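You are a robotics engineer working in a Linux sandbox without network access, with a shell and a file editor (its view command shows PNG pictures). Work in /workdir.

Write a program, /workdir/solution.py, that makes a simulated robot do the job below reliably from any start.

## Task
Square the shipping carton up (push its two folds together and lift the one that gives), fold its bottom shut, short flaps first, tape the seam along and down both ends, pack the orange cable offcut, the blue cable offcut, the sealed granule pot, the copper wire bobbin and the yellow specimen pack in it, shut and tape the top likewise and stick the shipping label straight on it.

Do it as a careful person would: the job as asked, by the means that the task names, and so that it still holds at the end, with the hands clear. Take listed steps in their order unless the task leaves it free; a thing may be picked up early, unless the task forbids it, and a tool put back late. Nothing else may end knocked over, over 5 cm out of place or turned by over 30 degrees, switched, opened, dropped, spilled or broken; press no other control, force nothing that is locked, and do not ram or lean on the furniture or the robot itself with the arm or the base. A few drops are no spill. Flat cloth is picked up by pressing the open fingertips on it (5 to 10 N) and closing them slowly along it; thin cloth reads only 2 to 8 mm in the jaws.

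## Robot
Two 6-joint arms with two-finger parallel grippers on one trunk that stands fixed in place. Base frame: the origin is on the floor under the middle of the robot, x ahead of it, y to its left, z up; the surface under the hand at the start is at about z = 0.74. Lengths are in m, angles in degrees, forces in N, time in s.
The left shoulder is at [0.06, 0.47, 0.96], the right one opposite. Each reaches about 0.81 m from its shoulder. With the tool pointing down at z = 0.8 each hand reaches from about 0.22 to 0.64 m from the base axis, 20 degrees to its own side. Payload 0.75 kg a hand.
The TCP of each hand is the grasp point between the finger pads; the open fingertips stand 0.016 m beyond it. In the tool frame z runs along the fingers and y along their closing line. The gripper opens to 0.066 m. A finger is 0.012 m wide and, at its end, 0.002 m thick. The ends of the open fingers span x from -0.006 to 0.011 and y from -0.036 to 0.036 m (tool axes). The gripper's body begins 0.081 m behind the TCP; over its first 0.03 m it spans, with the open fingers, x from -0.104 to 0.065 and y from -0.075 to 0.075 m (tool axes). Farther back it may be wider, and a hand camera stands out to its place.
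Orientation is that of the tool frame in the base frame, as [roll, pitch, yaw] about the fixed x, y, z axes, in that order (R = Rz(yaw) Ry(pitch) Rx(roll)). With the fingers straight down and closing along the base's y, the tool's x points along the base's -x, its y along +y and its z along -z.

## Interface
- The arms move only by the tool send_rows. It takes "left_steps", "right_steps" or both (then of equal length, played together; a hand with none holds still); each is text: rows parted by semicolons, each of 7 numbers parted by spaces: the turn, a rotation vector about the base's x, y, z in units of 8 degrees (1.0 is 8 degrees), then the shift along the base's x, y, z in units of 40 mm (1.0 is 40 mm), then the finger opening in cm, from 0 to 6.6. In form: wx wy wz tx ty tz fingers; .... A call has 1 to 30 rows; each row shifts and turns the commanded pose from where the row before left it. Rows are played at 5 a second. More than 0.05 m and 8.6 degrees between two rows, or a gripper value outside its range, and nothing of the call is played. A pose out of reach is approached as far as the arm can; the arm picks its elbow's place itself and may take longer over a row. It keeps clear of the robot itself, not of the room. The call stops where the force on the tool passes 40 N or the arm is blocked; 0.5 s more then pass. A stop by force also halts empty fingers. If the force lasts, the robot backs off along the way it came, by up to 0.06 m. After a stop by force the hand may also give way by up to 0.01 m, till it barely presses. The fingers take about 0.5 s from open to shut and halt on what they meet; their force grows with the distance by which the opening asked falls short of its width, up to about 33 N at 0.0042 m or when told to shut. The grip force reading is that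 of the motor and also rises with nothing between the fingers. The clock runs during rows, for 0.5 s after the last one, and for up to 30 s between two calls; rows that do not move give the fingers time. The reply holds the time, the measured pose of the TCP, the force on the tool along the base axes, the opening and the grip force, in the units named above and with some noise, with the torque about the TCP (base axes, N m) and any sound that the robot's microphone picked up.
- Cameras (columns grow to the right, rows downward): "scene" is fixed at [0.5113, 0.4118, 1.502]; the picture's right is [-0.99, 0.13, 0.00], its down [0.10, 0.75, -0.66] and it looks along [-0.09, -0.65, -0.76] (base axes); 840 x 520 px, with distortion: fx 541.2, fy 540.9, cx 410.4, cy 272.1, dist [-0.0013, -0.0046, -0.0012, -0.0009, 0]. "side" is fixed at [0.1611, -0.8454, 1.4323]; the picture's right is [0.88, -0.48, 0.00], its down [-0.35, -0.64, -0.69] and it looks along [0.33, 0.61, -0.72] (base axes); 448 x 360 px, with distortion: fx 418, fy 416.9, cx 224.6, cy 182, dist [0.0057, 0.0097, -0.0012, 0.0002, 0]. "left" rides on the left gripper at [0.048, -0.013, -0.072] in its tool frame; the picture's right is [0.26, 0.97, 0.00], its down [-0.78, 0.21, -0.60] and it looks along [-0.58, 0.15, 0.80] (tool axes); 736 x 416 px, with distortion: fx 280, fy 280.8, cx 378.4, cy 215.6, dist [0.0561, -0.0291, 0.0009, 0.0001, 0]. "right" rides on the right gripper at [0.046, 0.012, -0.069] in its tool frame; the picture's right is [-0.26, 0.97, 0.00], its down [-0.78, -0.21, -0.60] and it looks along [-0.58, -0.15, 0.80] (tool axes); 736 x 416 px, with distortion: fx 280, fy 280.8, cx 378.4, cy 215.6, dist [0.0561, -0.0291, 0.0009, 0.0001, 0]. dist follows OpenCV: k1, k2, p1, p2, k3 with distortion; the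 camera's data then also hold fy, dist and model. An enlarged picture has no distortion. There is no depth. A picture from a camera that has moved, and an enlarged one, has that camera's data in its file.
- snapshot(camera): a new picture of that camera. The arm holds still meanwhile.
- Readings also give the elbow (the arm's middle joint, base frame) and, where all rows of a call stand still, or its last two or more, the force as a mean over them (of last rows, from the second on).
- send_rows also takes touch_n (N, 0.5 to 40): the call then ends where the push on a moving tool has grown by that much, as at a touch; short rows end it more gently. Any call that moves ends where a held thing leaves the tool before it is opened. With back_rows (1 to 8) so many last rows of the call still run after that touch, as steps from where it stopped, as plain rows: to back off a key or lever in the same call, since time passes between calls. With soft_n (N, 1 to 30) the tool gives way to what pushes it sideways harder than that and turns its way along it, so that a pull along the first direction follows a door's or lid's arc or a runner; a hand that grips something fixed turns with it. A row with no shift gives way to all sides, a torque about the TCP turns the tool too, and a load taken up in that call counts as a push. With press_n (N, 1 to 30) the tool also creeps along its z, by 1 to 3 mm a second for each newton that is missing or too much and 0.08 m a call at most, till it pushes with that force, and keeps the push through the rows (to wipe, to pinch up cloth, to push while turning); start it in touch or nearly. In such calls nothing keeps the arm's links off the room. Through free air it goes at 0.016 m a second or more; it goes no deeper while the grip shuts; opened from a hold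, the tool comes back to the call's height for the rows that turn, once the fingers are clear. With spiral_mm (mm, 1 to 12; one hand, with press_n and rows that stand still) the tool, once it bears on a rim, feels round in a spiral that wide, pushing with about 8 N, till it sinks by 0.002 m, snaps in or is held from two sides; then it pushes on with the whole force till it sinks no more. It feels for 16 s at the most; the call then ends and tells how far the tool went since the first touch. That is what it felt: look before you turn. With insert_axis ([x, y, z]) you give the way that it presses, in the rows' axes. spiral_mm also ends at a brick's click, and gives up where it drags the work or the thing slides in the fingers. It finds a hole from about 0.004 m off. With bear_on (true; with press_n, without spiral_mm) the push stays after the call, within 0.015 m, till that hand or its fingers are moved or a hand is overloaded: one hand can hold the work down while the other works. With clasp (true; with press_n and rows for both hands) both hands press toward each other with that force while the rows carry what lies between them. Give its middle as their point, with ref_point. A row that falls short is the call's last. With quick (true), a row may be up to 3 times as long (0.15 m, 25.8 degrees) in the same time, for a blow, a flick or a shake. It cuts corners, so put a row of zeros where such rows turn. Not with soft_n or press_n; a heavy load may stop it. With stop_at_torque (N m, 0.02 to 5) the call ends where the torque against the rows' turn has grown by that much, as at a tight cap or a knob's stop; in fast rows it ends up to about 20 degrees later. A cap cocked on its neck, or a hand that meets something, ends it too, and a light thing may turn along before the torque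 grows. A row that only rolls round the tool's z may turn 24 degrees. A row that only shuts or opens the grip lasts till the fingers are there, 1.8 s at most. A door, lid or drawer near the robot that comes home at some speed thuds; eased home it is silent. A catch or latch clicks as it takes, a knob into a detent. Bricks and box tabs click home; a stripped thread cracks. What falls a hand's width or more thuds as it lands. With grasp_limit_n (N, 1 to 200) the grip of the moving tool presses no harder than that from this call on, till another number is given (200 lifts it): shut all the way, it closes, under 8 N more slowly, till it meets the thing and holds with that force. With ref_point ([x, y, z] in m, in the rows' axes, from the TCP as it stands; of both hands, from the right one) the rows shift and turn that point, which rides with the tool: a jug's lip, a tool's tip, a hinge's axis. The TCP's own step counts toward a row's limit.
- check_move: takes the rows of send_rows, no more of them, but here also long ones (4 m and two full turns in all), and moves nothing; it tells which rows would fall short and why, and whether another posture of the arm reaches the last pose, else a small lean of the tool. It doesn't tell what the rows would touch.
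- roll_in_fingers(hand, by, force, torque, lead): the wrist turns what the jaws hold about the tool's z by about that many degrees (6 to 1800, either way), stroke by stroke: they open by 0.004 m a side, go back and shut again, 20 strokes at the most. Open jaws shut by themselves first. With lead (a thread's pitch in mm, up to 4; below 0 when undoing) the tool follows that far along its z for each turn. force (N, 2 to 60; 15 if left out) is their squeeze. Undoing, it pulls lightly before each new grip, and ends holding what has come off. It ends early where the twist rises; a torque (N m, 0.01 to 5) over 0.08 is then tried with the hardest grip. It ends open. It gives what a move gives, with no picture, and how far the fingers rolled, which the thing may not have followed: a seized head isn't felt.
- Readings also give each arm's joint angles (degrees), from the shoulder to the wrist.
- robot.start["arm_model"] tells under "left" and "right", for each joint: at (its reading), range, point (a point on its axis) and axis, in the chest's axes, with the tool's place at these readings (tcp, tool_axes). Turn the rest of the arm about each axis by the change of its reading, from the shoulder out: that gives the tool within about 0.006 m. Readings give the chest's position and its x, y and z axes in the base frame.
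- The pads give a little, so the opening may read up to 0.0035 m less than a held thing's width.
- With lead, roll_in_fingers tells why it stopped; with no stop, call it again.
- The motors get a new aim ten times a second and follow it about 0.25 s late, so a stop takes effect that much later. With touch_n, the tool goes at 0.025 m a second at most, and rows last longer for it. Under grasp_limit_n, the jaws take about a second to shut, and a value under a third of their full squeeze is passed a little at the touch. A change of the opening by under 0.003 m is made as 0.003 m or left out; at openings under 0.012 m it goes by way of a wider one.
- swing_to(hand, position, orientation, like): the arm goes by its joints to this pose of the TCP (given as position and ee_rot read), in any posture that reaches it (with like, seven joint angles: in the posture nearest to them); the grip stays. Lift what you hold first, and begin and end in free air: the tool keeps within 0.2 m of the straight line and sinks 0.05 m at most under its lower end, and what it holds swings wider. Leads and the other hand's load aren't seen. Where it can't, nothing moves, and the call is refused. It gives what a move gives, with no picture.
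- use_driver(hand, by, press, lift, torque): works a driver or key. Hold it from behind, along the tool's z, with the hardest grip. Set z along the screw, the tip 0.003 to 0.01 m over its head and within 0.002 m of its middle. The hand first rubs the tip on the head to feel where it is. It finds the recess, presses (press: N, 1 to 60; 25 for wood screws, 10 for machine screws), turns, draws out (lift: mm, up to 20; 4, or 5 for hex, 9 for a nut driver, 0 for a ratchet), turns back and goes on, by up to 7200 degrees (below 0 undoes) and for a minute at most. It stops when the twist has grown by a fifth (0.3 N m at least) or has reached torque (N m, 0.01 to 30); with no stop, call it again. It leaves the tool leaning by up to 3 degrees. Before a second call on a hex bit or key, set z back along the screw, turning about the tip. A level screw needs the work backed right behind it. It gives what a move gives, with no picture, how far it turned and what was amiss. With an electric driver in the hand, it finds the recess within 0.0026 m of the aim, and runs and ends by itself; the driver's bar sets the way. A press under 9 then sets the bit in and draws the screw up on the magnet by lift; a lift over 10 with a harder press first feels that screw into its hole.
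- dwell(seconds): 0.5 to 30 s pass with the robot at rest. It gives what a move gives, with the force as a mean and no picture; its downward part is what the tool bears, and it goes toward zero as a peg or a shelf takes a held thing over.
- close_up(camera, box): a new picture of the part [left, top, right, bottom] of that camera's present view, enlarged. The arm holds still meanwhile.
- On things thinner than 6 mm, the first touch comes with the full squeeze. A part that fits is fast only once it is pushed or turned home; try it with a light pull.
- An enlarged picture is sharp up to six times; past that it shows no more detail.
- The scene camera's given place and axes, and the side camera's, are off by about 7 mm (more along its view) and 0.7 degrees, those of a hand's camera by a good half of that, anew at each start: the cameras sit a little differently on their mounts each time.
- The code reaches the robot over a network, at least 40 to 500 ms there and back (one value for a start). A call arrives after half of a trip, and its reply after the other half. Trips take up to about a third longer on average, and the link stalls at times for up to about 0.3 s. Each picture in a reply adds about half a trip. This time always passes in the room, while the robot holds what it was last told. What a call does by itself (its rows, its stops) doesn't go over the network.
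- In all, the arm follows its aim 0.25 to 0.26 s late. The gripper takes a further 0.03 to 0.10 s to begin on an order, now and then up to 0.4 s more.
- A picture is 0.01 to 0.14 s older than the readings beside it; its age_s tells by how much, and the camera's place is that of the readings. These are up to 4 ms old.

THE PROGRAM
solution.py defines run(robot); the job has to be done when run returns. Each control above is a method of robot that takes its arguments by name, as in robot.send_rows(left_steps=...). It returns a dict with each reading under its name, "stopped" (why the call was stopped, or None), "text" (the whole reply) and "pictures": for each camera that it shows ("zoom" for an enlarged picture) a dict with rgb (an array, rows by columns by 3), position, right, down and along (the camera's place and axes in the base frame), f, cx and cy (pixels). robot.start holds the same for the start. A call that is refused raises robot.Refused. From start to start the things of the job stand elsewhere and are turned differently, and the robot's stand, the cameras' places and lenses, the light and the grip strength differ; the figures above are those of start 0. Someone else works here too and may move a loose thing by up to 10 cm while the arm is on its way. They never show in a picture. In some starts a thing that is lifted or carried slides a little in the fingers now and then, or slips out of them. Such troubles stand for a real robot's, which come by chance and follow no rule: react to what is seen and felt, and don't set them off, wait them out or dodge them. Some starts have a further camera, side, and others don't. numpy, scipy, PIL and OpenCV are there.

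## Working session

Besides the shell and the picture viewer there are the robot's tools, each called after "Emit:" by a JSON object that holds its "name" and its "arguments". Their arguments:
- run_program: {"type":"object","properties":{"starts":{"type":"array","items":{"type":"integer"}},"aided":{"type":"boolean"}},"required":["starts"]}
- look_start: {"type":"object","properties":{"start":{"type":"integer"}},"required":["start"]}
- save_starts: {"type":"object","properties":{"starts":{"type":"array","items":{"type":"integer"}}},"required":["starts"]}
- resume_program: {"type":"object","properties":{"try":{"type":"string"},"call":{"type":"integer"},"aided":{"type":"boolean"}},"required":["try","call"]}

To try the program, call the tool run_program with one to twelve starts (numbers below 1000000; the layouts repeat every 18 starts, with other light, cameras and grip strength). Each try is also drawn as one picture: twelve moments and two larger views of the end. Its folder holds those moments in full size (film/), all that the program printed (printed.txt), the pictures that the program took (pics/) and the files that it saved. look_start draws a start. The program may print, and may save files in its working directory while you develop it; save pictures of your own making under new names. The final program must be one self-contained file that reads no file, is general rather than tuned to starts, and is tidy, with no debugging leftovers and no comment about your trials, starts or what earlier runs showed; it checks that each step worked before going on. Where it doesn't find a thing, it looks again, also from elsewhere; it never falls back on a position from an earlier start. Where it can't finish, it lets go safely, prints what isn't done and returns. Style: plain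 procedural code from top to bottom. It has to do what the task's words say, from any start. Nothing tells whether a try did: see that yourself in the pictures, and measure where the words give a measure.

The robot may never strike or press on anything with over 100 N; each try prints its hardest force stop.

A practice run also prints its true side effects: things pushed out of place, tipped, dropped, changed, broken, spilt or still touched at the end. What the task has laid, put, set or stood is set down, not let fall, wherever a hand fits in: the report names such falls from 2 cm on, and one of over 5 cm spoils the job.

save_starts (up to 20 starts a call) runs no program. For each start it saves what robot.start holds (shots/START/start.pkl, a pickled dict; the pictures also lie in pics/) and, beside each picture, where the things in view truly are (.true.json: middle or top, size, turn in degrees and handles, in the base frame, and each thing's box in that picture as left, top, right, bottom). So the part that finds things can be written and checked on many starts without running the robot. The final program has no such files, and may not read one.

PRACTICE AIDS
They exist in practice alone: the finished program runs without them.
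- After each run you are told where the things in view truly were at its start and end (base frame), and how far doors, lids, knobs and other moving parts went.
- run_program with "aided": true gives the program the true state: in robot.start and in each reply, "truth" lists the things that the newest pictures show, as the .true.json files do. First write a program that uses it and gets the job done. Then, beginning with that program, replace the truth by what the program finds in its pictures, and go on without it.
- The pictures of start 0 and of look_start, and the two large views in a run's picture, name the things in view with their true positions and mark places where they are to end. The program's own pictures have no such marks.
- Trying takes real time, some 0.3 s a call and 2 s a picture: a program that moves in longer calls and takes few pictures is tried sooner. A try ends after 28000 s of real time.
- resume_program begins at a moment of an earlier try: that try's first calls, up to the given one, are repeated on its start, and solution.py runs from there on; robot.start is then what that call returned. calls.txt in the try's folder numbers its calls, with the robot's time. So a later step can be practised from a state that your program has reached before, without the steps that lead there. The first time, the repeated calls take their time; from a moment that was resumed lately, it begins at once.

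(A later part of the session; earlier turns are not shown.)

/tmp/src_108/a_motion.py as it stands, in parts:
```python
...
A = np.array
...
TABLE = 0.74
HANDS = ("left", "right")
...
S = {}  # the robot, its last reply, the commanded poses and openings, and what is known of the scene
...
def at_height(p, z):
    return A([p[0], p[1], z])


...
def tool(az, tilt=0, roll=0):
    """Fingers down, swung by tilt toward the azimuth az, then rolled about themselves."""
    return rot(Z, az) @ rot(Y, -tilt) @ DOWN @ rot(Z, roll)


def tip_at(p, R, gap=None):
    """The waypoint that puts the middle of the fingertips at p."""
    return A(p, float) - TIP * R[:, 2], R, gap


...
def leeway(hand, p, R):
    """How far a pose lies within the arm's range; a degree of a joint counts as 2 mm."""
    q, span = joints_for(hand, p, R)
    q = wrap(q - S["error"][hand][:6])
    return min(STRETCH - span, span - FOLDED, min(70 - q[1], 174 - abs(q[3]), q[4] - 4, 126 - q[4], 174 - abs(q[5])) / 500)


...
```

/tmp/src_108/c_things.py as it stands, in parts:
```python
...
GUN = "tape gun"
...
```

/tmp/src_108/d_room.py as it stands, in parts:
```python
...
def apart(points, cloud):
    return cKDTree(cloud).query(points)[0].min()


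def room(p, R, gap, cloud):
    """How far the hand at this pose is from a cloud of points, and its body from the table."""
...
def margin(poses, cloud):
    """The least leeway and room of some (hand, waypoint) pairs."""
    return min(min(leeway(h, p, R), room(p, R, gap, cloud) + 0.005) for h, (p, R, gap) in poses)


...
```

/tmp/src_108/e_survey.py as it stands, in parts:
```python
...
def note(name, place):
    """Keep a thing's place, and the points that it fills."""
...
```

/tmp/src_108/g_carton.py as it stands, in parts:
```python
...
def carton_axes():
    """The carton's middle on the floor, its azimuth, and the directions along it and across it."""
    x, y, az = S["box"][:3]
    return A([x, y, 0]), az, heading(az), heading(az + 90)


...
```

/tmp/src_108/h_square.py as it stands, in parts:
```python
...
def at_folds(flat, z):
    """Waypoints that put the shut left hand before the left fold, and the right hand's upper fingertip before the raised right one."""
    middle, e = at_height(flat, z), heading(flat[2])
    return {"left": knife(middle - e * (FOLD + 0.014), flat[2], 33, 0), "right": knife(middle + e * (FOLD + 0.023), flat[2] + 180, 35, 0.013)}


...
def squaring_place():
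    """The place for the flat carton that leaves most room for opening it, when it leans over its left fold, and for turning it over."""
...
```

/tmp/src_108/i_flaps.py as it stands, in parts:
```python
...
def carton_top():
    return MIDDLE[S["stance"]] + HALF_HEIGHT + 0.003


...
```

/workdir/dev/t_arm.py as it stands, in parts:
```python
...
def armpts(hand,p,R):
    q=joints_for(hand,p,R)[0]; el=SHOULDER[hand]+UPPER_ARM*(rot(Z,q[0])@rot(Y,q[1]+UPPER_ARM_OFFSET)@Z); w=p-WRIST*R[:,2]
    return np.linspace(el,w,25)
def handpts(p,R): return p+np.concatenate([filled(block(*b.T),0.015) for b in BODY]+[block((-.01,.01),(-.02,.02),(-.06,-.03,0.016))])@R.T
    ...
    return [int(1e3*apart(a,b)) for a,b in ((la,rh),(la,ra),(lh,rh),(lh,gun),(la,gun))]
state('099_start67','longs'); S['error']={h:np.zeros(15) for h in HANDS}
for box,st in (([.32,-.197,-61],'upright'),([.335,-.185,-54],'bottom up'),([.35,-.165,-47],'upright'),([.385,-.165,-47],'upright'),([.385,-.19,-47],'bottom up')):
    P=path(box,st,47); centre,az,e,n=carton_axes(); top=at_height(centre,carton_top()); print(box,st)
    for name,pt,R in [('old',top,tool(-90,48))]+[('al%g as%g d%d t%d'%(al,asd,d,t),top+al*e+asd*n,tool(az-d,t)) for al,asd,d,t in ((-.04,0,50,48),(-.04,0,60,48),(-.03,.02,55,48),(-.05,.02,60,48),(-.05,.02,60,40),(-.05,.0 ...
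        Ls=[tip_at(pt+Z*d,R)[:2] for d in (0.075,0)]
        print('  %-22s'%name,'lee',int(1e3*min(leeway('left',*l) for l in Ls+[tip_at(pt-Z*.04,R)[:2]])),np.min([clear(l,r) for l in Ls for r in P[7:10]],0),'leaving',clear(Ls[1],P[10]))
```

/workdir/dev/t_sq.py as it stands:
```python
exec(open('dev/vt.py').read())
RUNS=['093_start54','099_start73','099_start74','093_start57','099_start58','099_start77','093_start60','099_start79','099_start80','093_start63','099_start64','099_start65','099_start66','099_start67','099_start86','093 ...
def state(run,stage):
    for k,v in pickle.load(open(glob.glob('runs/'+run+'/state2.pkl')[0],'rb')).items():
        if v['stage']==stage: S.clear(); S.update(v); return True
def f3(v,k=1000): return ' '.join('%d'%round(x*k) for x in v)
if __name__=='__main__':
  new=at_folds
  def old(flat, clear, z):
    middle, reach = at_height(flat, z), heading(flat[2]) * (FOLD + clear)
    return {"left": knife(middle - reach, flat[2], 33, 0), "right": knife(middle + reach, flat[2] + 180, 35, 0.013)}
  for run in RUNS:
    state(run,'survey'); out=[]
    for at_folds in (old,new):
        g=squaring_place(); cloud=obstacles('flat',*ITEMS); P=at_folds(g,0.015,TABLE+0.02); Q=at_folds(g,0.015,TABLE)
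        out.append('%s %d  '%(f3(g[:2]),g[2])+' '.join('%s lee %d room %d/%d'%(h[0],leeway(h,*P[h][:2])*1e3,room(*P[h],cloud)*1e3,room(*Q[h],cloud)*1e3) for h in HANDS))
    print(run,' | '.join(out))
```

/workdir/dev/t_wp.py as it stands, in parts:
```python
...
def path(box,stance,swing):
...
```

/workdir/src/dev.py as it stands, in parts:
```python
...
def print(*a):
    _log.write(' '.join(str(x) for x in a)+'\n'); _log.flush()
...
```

View /tmp/a.png

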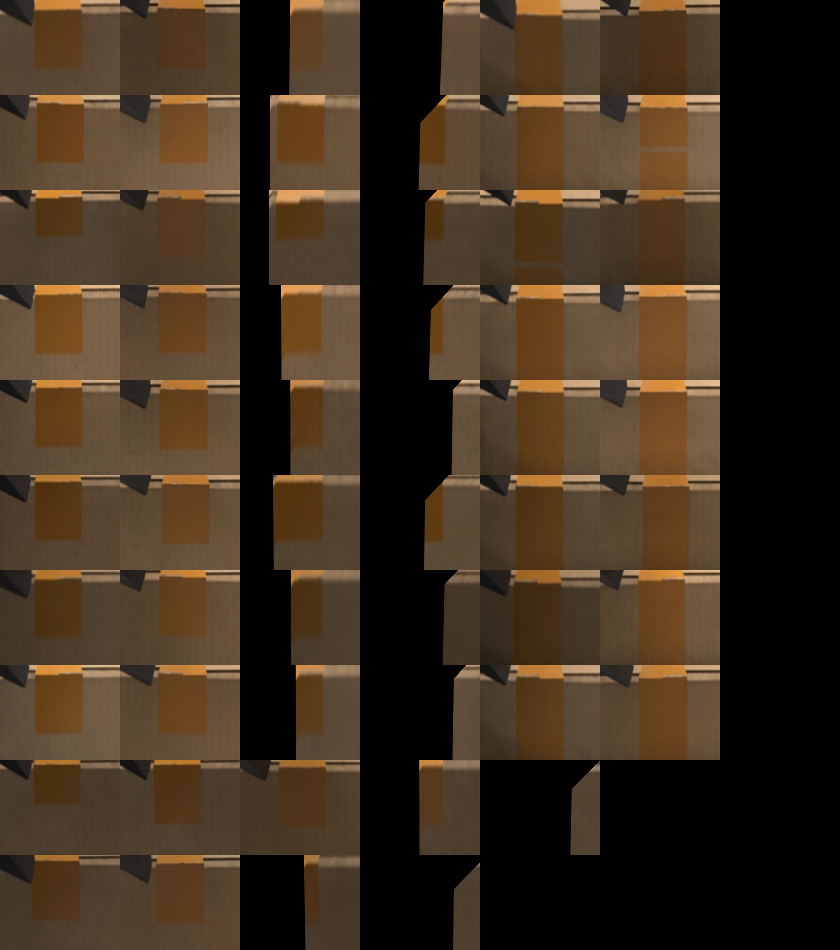

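```bash
cd /workdir && python3 - <<'EOF'
s=open('dev/t_arm.py').read()
s=s[:s.index("state('099")]+'''
state('099_start67','longs'); S['error']={h:np.zeros(15) for h in HANDS}
cases=(([.32,-.197,-61],'upright'),([.335,-.185,-54],'bottom up'),([.35,-.165,-47],'upright'),([.385,-.17,-47],'bottom up'))
def ev(f):
    o=[]
    for box,st in cases:
        P=path(box,st,47); centre,az,e,n=carton_axes(); top=at_height(centre,carton_top()); pt,R=f(top,az,e,n)
        Ls=[tip_at(pt+Z*d,R)[:2] for d in (0.075,0.04,0)]; gun=[r[0]+S['load']['right']@r[1].T for r in P[7:11]]
        o.append((int(1e3*min(leeway('left',*l) for l in Ls+[tip_at(pt-Z*.04,R)[:2]])),min(int(1e3*apart(armpts('left',*l),handpts(*r))) for l in Ls[::2] for r in P[7:10]),
           int(1e3*min(room(*l,0,gun[0]) for l in Ls)),int(1e3*min(room(*Ls[2],0,g) for g in gun[1:3])),int(1e3*room(*Ls[2],0,gun[3]))))
    return o
print('old',ev(lambda top,az,e,n:(top,tool(-90,48))))
for al,asd,d,t,roll in product((-.03,-.045),(0.015,0.025),(46,52),(48,),(0,-30,30,-60,60)):
    print(al,asd,d,t,roll,ev(lambda top,az,e,n:(top+al*e+asd*n,tool(az-d,t,roll))))
'''
open('dev/t_arm2.py','w').write(s)
EOF
python3 dev/t_arm2.py
```

```text
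old [(18, 54, -7, 4, -7), (1, 91, -5, 4, -5), (27, 126, -4, 11, 0), (-11, 110, -4, 11, 0)]
-0.03 0.015 46 48 0 [(18, 86, 2, 7, -1), (15, 112, 2, 7, -1), (38, 138, 2, 7, -1), (14, 125, 2, 7, -1)]
-0.03 0.015 46 48 -30 [(18, 86, 6, 12, -2), (15, 112, 6, 12, -2), (38, 138, 6, 12, -2), (14, 125, 6, 12, -2)]
-0.03 0.015 46 48 30 [(18, 86, 9, 8, 2), (15, 112, 9, 8, 2), (38, 138, 9, 8, 2), (14, 125, 9, 8, 2)]
-0.03 0.015 46 48 -60 [(18, 86, 7, 7, 14), (15, 112, 7, 7, 14), (38, 138, 7, 7, 14), (14, 125, 7, 7, 14)]
-0.03 0.015 46 48 60 [(18, 86, -1, 2, -21), (15, 112, -1, 2, -21), (38, 138, -1, 2, -21), (14, 125, -1, 2, -21)]
-0.03 0.015 52 48 0 [(5, 89, 8, 14, 3), (3, 119, 8, 14, 3), (34, 146, 8, 14, 3), (3, 134, 8, 14, 3)]
-0.03 0.015 52 48 -30 [(5, 89, 5, 13, 4), (3, 119, 5, 13, 4), (34, 146, 5, 13, 4), (3, 134, 5, 13, 4)]
-0.03 0.015 52 48 30 [(5, 89, 16, 15, 9), (3, 119, 16, 15, 9), (34, 146, 16, 15, 9), (3, 134, 16, 15, 9)]
-0.03 0.015 52 48 -60 [(5, 89, 15, 13, 20), (3, 119, 15, 13, 20), (34, 146, 15, 13, 20), (3, 134, 15, 13, 20)]
-0.03 0.015 52 48 60 [(5, 89, 4, 0, -13), (3, 119, 4, 0, -13), (34, 146, 4, 0, -13), (3, 134, 4, 0, -13)]
-0.03 0.025 46 48 0 [(17, 92, 9, 14, 2), (15, 118, 9, 14, 2), (39, 145, 9, 14, 2), (15, 132, 9, 14, 2)]
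-0.03 0.025 46 48 -30 [(17, 92, 6, 14, 5), (15, 118, 6, 14, 5), (39, 145, 6, 14, 5), (15, 132, 6, 14, 5)]
-0.03 0.025 46 48 30 [(17, 92, 17, 14, 9), (15, 118, 17, 14, 9), (39, 145, 17, 14, 9), (15, 132, 17, 14, 9)]
-0.03 0.025 46 48 -60 [(17, 92, 14, 12, 21), (15, 118, 14, 12, 21), (39, 145, 14, 12, 21), (15, 132, 14, 12, 21)]
-0.03 0.025 46 48 60 [(17, 92, 5, 2, -13), (15, 118, 5, 2, -13), (39, 145, 5, 2, -13), (15, 132, 5, 2, -13)]
-0.03 0.025 52 48 0 [(4, 94, 15, 20, 8), (4, 125, 15, 20, 8), (35, 152, 15, 20, 8), (4, 140, 15, 20, 8)]
-0.03 0.025 52 48 -30 [(4, 94, 10, 12, 12), (4, 125, 10, 12, 12), (35, 152, 10, 12, 12), (4, 140, 10, 12, 12)]
-0.03 0.025 52 48 30 [(4, 94, 23, 21, 13), (4, 125, 23, 21, 13), (35, 152, 23, 21, 13), (4, 140, 23, 21, 13)]
-0.03 0.025 52 48 -60 [(4, 94, 22, 20, 23), (4, 125, 22, 20, 23), (35, 152, 22, 20, 23), (4, 140, 22, 20, 23)]
-0.03 0.025 52 48 60 [(4, 94, 5, 1, -5), (4, 125, 5, 1, -5), (35, 152, 5, 1, -5), (4, 140, 5, 1, -5)]
-0.045 0.015 46 48 0 [(28, 88, 0, 0, -1), (29, 112, 0, 0, -1), (44, 137, 0, 0, -1), (28, 125, 0, 0, -1)]
-0.045 0.015 46 48 -30 [(28, 88, 0, 0, -8), (29, 112, 0, 0, -8), (44, 137, 0, 0, -8), (28, 125, 0, 0, -8)]
-0.045 0.015 46 48 30 [(28, 88, 11, 5, -5), (29, 112, 11, 5, -5), (44, 137, 11, 5, -5), (28, 125, 11, 5, -5)]
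-0.045 0.015 46 48 -60 [(28, 88, 7, 8, 5), (29, 112, 7, 8, 5), (44, 137, 7, 8, 5), (28, 125, 7, 8, 5)]
-0.045 0.015 46 48 60 [(28, 88, -9, -8, -17), (29, 112, -9, -8, -17), (44, 137, -9, -8, -17), (28, 125, -9, -8, -17)]
-0.045 0.015 52 48 0 [(20, 93, 5, 6, 4), (18, 119, 5, 6, 4), (40, 145, 5, 6, 4), (17, 132, 5, 6, 4)]
-0.045 0.015 52 48 -30 [(20, 93, 5, 6, -2), (18, 119, 5, 6, -2), (40, 145, 5, 6, -2), (17, 132, 5, 6, -2)]
-0.045 0.015 52 48 30 [(20, 93, 18, 14, 1), (18, 119, 18, 14, 1), (40, 145, 18, 14, 1), (17, 132, 18, 14, 1)]
-0.045 0.015 52 48 -60 [(20, 93, 14, 14, 7), (18, 119, 14, 14, 7), (40, 145, 14, 14, 7), (17, 132, 14, 14, 7)]
-0.045 0.015 52 48 60 [(20, 93, 0, -9, -12), (18, 119, 0, -9, -12), (40, 145, 0, -9, -12), (17, 132, 0, -9, -12)]
-0.045 0.025 46 48 0 [(27, 94, 5, 6, 4), (30, 118, 5, 6, 4), (44, 144, 5, 6, 4), (29, 132, 5, 6, 4)]
-0.045 0.025 46 48 -30 [(27, 94, 5, 6, 0), (30, 118, 5, 6, 0), (44, 144, 5, 6, 0), (29, 132, 5, 6, 0)]
-0.045 0.025 46 48 30 [(27, 94, 17, 13, 1), (30, 118, 17, 13, 1), (44, 144, 17, 13, 1), (29, 132, 17, 13, 1)]
-0.045 0.025 46 48 -60 [(27, 94, 15, 14, 9), (30, 118, 15, 14, 9), (44, 144, 15, 14, 9), (29, 132, 15, 14, 9)]
-0.045 0.025 46 48 60 [(27, 94, -1, -8, -12), (30, 118, -1, -8, -12), (44, 144, -1, -8, -12), (29, 132, -1, -8, -12)]
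-0.045 0.025 52 48 0 [(19, 98, 11, 12, 10), (18, 125, 11, 12, 10), (40, 152, 11, 12, 10), (18, 139, 11, 12, 10)]
-0.045 0.025 52 48 -30 [(19, 98, 11, 12, 5), (18, 125, 11, 12, 5), (40, 152, 11, 12, 5), (18, 139, 11, 12, 5)]
-0.045 0.025 52 48 30 [(19, 98, 22, 22, 4), (18, 125, 22, 22, 4), (40, 152, 22, 22, 4), (18, 139, 22, 22, 4)]
-0.045 0.025 52 48 -60 [(19, 98, 22, 18, 10), (18, 125, 22, 18, 10), (40, 152, 22, 18, 10), (18, 139, 22, 18, 10)]
-0.045 0.025 52 48 60 [(19, 98, 3, -1, -6), (18, 125, 3, -1, -6), (40, 152, 3, -1, -6), (18, 139, 3, -1, -6)]
```

```bash
cd /workdir && cat > dev/t_gm.py <<'EOF'
exec(open('dev/t_sq.py').read().split("if __name__")[0])
for k,run in enumerate(RUNS):
    state(run,'survey')
    if k!=13: S['clouds'].pop('leaflet',None)
    g=squaring_place(); m=margin(at_folds(g,TABLE).items(),S['clouds'][GUN]); r=min(room(*w,S['clouds'][GUN]) for w in at_folds(g,TABLE).values())
    home=S['at'][GUN].copy(); note(GUN,A([home[0],home[1]-0.15,10])); g2=squaring_place()
    print(k,run,'gun',f3(home[:2]),int(home[2]),'goal',f3(g[:2]),g[2],'margin %d room %d'%(m*1e3,r*1e3),'| aside',f3(g2[:2]),g2[2],'edge %.3f'%S['edge'])
EOF
python3 dev/t_gm.py
```

```text
0 093_start54 gun 379 -765 16 goal 340 -300 -90.0 margin 35 room 31 | aside 340 -300 -90.0 edge 0.258
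1 099_start73 gun 391 -653 29 goal 350 -270 -96.0 margin 19 room 14 | aside 340 -300 -90.0 edge 0.210
2 099_start74 gun 439 -612 2 goal 340 -290 -93.0 margin 18 room 13 | aside 340 -300 -90.0 edge 0.254
3 093_start57 gun 487 -519 0 goal 340 -290 -87.0 margin 36 room 31 | aside 350 -300 -90.0 edge 0.254
4 099_start58 gun 392 -576 -16 goal 370 -200 -81.0 margin 21 room 16 | aside 340 -300 -90.0 edge 0.210
5 099_start77 gun 399 -505 -2 goal 360 -220 -99.0 margin 17 room 12 | aside 350 -290 -90.0 edge 0.202
6 093_start60 gun 365 -563 9 goal 340 -160 -90.0 margin 18 room 13 | aside 340 -300 -90.0 edge 0.250
7 099_start79 gun 441 -764 20 goal 360 -290 -90.0 margin 34 room 31 | aside 360 -290 -90.0 edge 0.302
8 099_start80 gun 381 -673 18 goal 330 -270 -90.0 margin 18 room 13 | aside 340 -300 -90.0 edge 0.254
9 093_start63 gun 336 -662 -13 goal 340 -290 -87.0 margin 19 room 14 | aside 340 -300 -87.0 edge 0.202
10 099_start64 gun 330 -505 -17 goal 350 -220 -84.0 margin -1 room -6 | aside 340 -280 -87.0 edge 0.178
11 099_start65 gun 352 -707 27 goal 340 -310 -87.0 margin 13 room 8 | aside 340 -300 -87.0 edge 0.202
12 099_start66 gun 407 -515 0 goal 330 -280 -90.0 margin 13 room 8 | aside 340 -300 -90.0 edge 0.206
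13 099_start67 gun 311 -663 -10 goal 330 -300 -87.0 margin 13 room 8 | aside 330 -340 -87.0 edge 0.182
14 099_start86 gun 374 -660 10 goal 340 -290 -93.0 margin 21 room 16 | aside 340 -300 -90.0 edge 0.258
15 093_start69 gun 443 -718 -4 goal 340 -300 -90.0 margin 35 room 31 | aside 340 -300 -90.0 edge 0.258
16 099_start70 gun 473 -688 10 goal 340 -300 -90.0 margin 35 room 31 | aside 340 -300 -90.0 edge 0.254
17 093_start71 gun 436 -557 15 goal 340 -290 -90.0 margin 19 room 14 | aside 340 -300 -90.0 edge 0.250
```

```bash
cd /workdir && wc -l src/*.py && cat src/a_motion.py
```

```text
  283 src/a_motion.py
  183 src/b_vision.py
  234 src/c_things.py
  111 src/d_room.py
  120 src/dev.py
   75 src/e_survey.py
  197 src/f_items.py
  123 src/g_carton.py
  221 src/h_square.py
   67 src/i_flaps.py
  181 src/j_tape.py
   63 src/k_pack.py
  101 src/l_label.py
   67 src/z_run.py
 2026 total
import re
from itertools import islice, product

import cv2
import numpy as np
from scipy.spatial import cKDTree
from scipy.spatial.transform import Rotation

A = np.array
X, Y, Z = np.eye(3)
DOWN = np.diag([-1.0, 1.0, -1.0])
TABLE = 0.74
HANDS = ("left", "right")
SHOULDER = {"left": A([0.06, 0.47, 0.96]), "right": A([0.06, -0.47, 0.96])}
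UPPER_ARM, UPPER_ARM_OFFSET, FOREARM, WRIST = 0.3058, 11.22, 0.300, 0.1997
FOLDED, STRETCH = 0.16, 0.598
FRICTION_BAND = A([0.22, 0.82, 0.48, 0.26, 0.28, 0.26])
TIP = 0.016
OPEN = 0.066

S = {}  # the robot, its last reply, the commanded poses and openings, and what is known of the scene


class Failed(Exception):
    """A step could not be done."""


# ---------------------------------------------------------------- geometry

def unit(v):
    return A(v, float) / np.linalg.norm(v)


def rot(axis, deg):
    return Rotation.from_rotvec(unit(axis) * np.radians(deg)).as_matrix()


def turned(degs):
    return Rotation.from_rotvec(np.radians(degs)).as_matrix()


def heading(deg):
    return rot(Z, deg)[:, 0]


def azimuth(v):
    return np.degrees(np.arctan2(v[1], v[0]))


def wrap(deg, period=360):
    return (deg + period / 2) % period - period / 2


def sin(deg):
    return np.sin(np.radians(deg))


def cos(deg):
    return np.cos(np.radians(deg))


def at_height(p, z):
    return A([p[0], p[1], z])


def turn_between(R1, R2):
    return np.degrees(Rotation.from_matrix(R2 @ R1.T).as_rotvec())


def tool(az, tilt=0, roll=0):
    """Fingers down, swung by tilt toward the azimuth az, then rolled about themselves."""
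    return rot(Z, az) @ rot(Y, -tilt) @ DOWN @ rot(Z, roll)


def tip_at(p, R, gap=None):
    """The waypoint that puts the middle of the fingertips at p."""
    return A(p, float) - TIP * R[:, 2], R, gap


def joints_for(hand, p, R):
    """The six joint angles for a TCP pose, and the distance from shoulder to wrist."""
    d = A(p) - WRIST * R[:, 2] - SHOULDER[hand]
    span = np.linalg.norm(d)
    s = min(span, UPPER_ARM + FOREARM - 1e-6)
    rise = np.degrees(np.arctan2(d[2], np.hypot(d[0], d[1])))
    up = rise + np.degrees(np.arccos(np.clip((UPPER_ARM ** 2 + s * s - FOREARM ** 2) / (2 * UPPER_ARM * s), -1, 1)))
    pitch = -np.degrees(np.arctan2(s * sin(rise) - UPPER_ARM * sin(up), s * cos(rise) - UPPER_ARM * cos(up)))
    q1, q2 = azimuth(d), 90 - up - UPPER_ARM_OFFSET
    wrist = (rot(Z, q1) @ rot(Y, pitch)).T @ R @ tool(0, 90).T
    return A([q1, q2, pitch - q2 + 90, *Rotation.from_matrix(wrist).as_euler("XYX", degrees=True)]), span


def pose_for(hand, q):
    """The TCP pose at six joint angles."""
    fore = rot(Z, q[0]) @ rot(Y, q[1] + q[2] - 90)
    R = fore @ Rotation.from_euler("XYX", q[3:], degrees=True).as_matrix() @ tool(0, 90)
    upper = rot(Z, q[0]) @ rot(Y, q[1] + UPPER_ARM_OFFSET) @ Z
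    return SHOULDER[hand] + UPPER_ARM * upper + FOREARM * fore[:, 0] + WRIST * R[:, 2], R


def leeway(hand, p, R):
    """How far a pose lies within the arm's range; a degree of a joint counts as 2 mm."""
    q, span = joints_for(hand, p, R)
    q = wrap(q - S["error"][hand][:6])
    return min(STRETCH - span, span - FOLDED, min(70 - q[1], 174 - abs(q[3]), q[4] - 4, 126 - q[4], 174 - abs(q[5])) / 500)


def reaches(hand, p, R):
    return leeway(hand, p, R) > 0.015


# ---------------------------------------------------------------- motion

def bent(hand, p, R, joints, shift):
    """A TCP pose after each joint has turned on a little and the arm's foot has shifted."""
    q = joints_for(hand, p, R)[0]
    (p0, R0), (p1, R1) = pose_for(hand, q), pose_for(hand, q + joints)
    return p + p1 - p0 + shift, R1 @ R0.T @ R


def reading(hand):
    reply = S["reply"]
    return A(reply[hand + "_position"]), Rotation.from_euler("xyz", reply[hand + "_ee_rot"], degrees=True).as_matrix()


def pose(hand):
    """The true TCP pose: the reading, put right by the arm's calibration."""
    return bent(hand, *reading(hand), S["error"][hand][:6], S["error"][hand][6:9])


def fingertips(hand):
    p, R = pose(hand)
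    return p + TIP * R[:, 2]


def opening(hand):
    return S["reply"][hand + "_finger_gap"]


def lag(hand):
    """Where the tool is, from where it is aimed."""
    return pose(hand)[0] - S["aim"][hand][0]


def shifted(hand, d, R=None, gap=None):
    """The waypoint that lies d from the pose aimed at."""
    return S["aim"][hand][0] + A(d, float), R, gap


def lead(hand, before, p, R, slack):
    """The command that brings the tool to (p, R): friction keeps each joint behind its command, so it is led by that much."""
    q = joints_for(hand, p, R)[0]
    band = FRICTION_BAND * [1, np.linalg.norm((p - WRIST * R[:, 2] - SHOULDER[hand])[:2]) / 0.35, 1, 1, 1, 1]
    slack = np.clip(slack + 8 * wrap(q - joints_for(hand, *before)[0]), -band, band)
    return bent(hand, p, R, slack - S["error"][hand][:6], -S["error"][hand][6:9]), slack


def restart(hand):
    """After a stop the robot takes the measured pose for its command."""
    S["aim"][hand], S["command"][hand], S["slack"][hand], S["bias"][hand] = pose(hand), reading(hand), np.zeros(6), (np.zeros(3), np.eye(3))


def rebase(hand):
    """In free air the tool is where it reads: go on from there. Half of a shift is put down to drift of the command."""
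    S["aim"][hand] = pose(hand)
    (p, R), (q, Q) = lead(hand, pose(hand), *pose(hand), S["slack"][hand])[0], S["command"][hand]
    S["command"][hand], S["bias"][hand] = ((p + q) / 2, Q), ((q - p) / 2, R.T @ Q)


def straighten(hand):
    """Turn the command on by as much as the tool's orientation stays behind its aim."""
    shift, turn = S["bias"][hand]
    S["bias"][hand] = shift, turn @ pose(hand)[1].T @ S["aim"][hand][1]


def unstretched(hand, p, R):
    """A command that leaves the elbow bent, since a straight one may go over to the wrong side."""
    d = p - WRIST * R[:, 2] - SHOULDER[hand]
    return p - unit(d) * max(0, np.linalg.norm(d) - STRETCH - 0.003), R


def in_steps(ways, step, turn, hold):
    """Cut waypoints (position, orientation, opening; None keeps one) into steps of one row each."""
    steps = {h: [(*S["aim"][h], S["gap"][h])] for h in ways}
    for i in range(max(map(len, ways.values()))):
        legs = {}
        for h, way in ways.items():
            now, point = steps[h][-1], [*way[min(i, len(way) - 1)], None, None]
            p, R, gap = [now[k] if point[k] is None else point[k] for k in range(3)]
            legs[h] = now, A(p) - now[0], turn_between(now[1], R), gap
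        n = max(1, *(int(np.ceil(max(np.linalg.norm(d) / step, np.linalg.norm(w) / turn) - 1e-6)) for _, d, w, _ in legs.values()))
        for h, (now, d, w, gap) in legs.items():
            steps[h] += [(now[0] + d * k / n, turned(w * k / n) @ now[1], gap) for k in range(1, n + 1)]
    return {h: way[1:] + way[-1:] * hold for h, way in steps.items()}


def rows_for(hand, steps):
    """The rows for these steps, and the aim, command, slack and opening after each."""
    aim, command, slack = S["aim"][hand], S["command"][hand], S["slack"][hand]
    rows, states = [], []
    for p, R, gap in steps:
        led, slack = lead(hand, aim, p, R, slack)
        wanted = unstretched(hand, led[0] + S["bias"][hand][0], led[1] @ S["bias"][hand][1])
        d, w = wanted[0] - command[0], turn_between(command[1], wanted[1])
        d, w = d / max(1, np.linalg.norm(d) / 0.049), w / max(1, np.linalg.norm(w) / 8.5)
        aim, command = (p, R), (command[0] + d, turned(w) @ command[1])
        rows.append(A([*(w / 8), *(d / 0.04), min(6.6, gap * 100)]))
        states.append((aim, command, slack, gap))
    return rows, states


def go(step=0.04, turn=8, hold=0, left=None, right=None, **options):
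    """Play waypoints for one hand or both. Gives None, or why the move ended early."""
    steps = in_steps({h: way for h, way in zip(HANDS, (left, right)) if way}, step, turn, hold)
    for first in range(0, len(next(iter(steps.values()))), 30):
        plan = {h: rows_for(h, steps[h][first:first + 30]) for h in steps}
        text = {h + "_steps": ";".join(" ".join("%.5f" % v for v in row) for row in plan[h][0]) for h in plan}
        reply = S["reply"] = S["robot"].send_rows(**text, **options)
        S["heard"] += " ".join(re.findall(r"heard: (.*)", reply["text"]))
        short = re.search(r"(left|right) hand out of reach[^\n]*", reply["text"])
        why = reply["stopped"] or (short and short.group(0))
        row = why and re.search(r"row (\d+)", why)
        for h, (rows, states) in plan.items():
            last = min(int(row.group(1)), len(rows)) - 1 if row else -1
            S["aim"][h], S["command"][h], S["slack"][h], S["gap"][h] = states[last]
            if why and "row's line" in why:
                way = rows[last][3:6] / max(1e-9, np.linalg.norm(rows[last][3:6]))
                for key, now in (("aim", pose(h)[0]), ("command", reading(h)[0]), ("bias", 0)):
                    p, R = S[key][h]
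                    S[key][h] = p + way * ((now - p) @ way), R
            elif reply["stopped"] or (short and short.group(1) == h):
                restart(h)
        if why:
            return why
    return None


def move(hand, *way, **options):
    return go(**{hand: list(way)}, **options)


def grip(hand, gap, hold=3, **options):
    return move(hand, (None, None, gap), hold=hold, **options)


def wait(seconds):
    S["reply"] = S["robot"].dwell(seconds=seconds)


def touch(hand, d, force=8):
    """Move by d until the fingers meet something; true if they did. The joints' friction is taken up first, lest it pass for a touch."""
    end = shifted(hand, d)
    return bool(move(hand, shifted(hand, unit(d) * 0.006), step=0.003) or move(hand, end, step=0.004, touch_n=force))


def settle(within=0.003, **goals):
    """In free air, bring one hand or both exactly to a waypoint."""
    for _ in range(3):
        for h in goals:
            rebase(h)
        off = {h: [goal] for h, goal in goals.items() if np.linalg.norm(goal[0] - pose(h)[0]) > within
               or (len(goal) > 1 and np.linalg.norm(turn_between(pose(h)[1], goal[1])) > 1.5)}
        if not off or go(step=0.01, turn=3, **off):
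            return


def arc(hand, start, p, R, gap=None):
    """Waypoints through free air: the wrist joints turn evenly while the TCP goes in a straight line."""
    error, way = S["error"][hand][:6], []
    q0, q1 = [wrap(joints_for(hand, *end)[0] - error) + error for end in (start[:2], (p, R))]
    for k in np.linspace(0, 1, int(max(np.abs(q1 - q0).max() / 8, np.linalg.norm(p - start[0]) / 0.04)) + 2)[1:]:
        by_joints, facing = pose_for(hand, q0 + (q1 - q0) * k)
        straight = start[0] + (A(p) - start[0]) * k
        way.append((straight if leeway(hand, straight, facing) > 0 else by_joints, facing, gap))
    return way


def begin(robot):
    S.update({key: {} for key in ("aim", "command", "slack", "bias", "gap", "error", "grey", "fingers", "eye", "at", "clouds", "load")})
    S.update(robot=robot, reply=robot.start, heard="", packed=[])
    for hand in HANDS:
        S["error"][hand], S["gap"][hand] = np.zeros(15), opening(hand)
        restart(hand)
```

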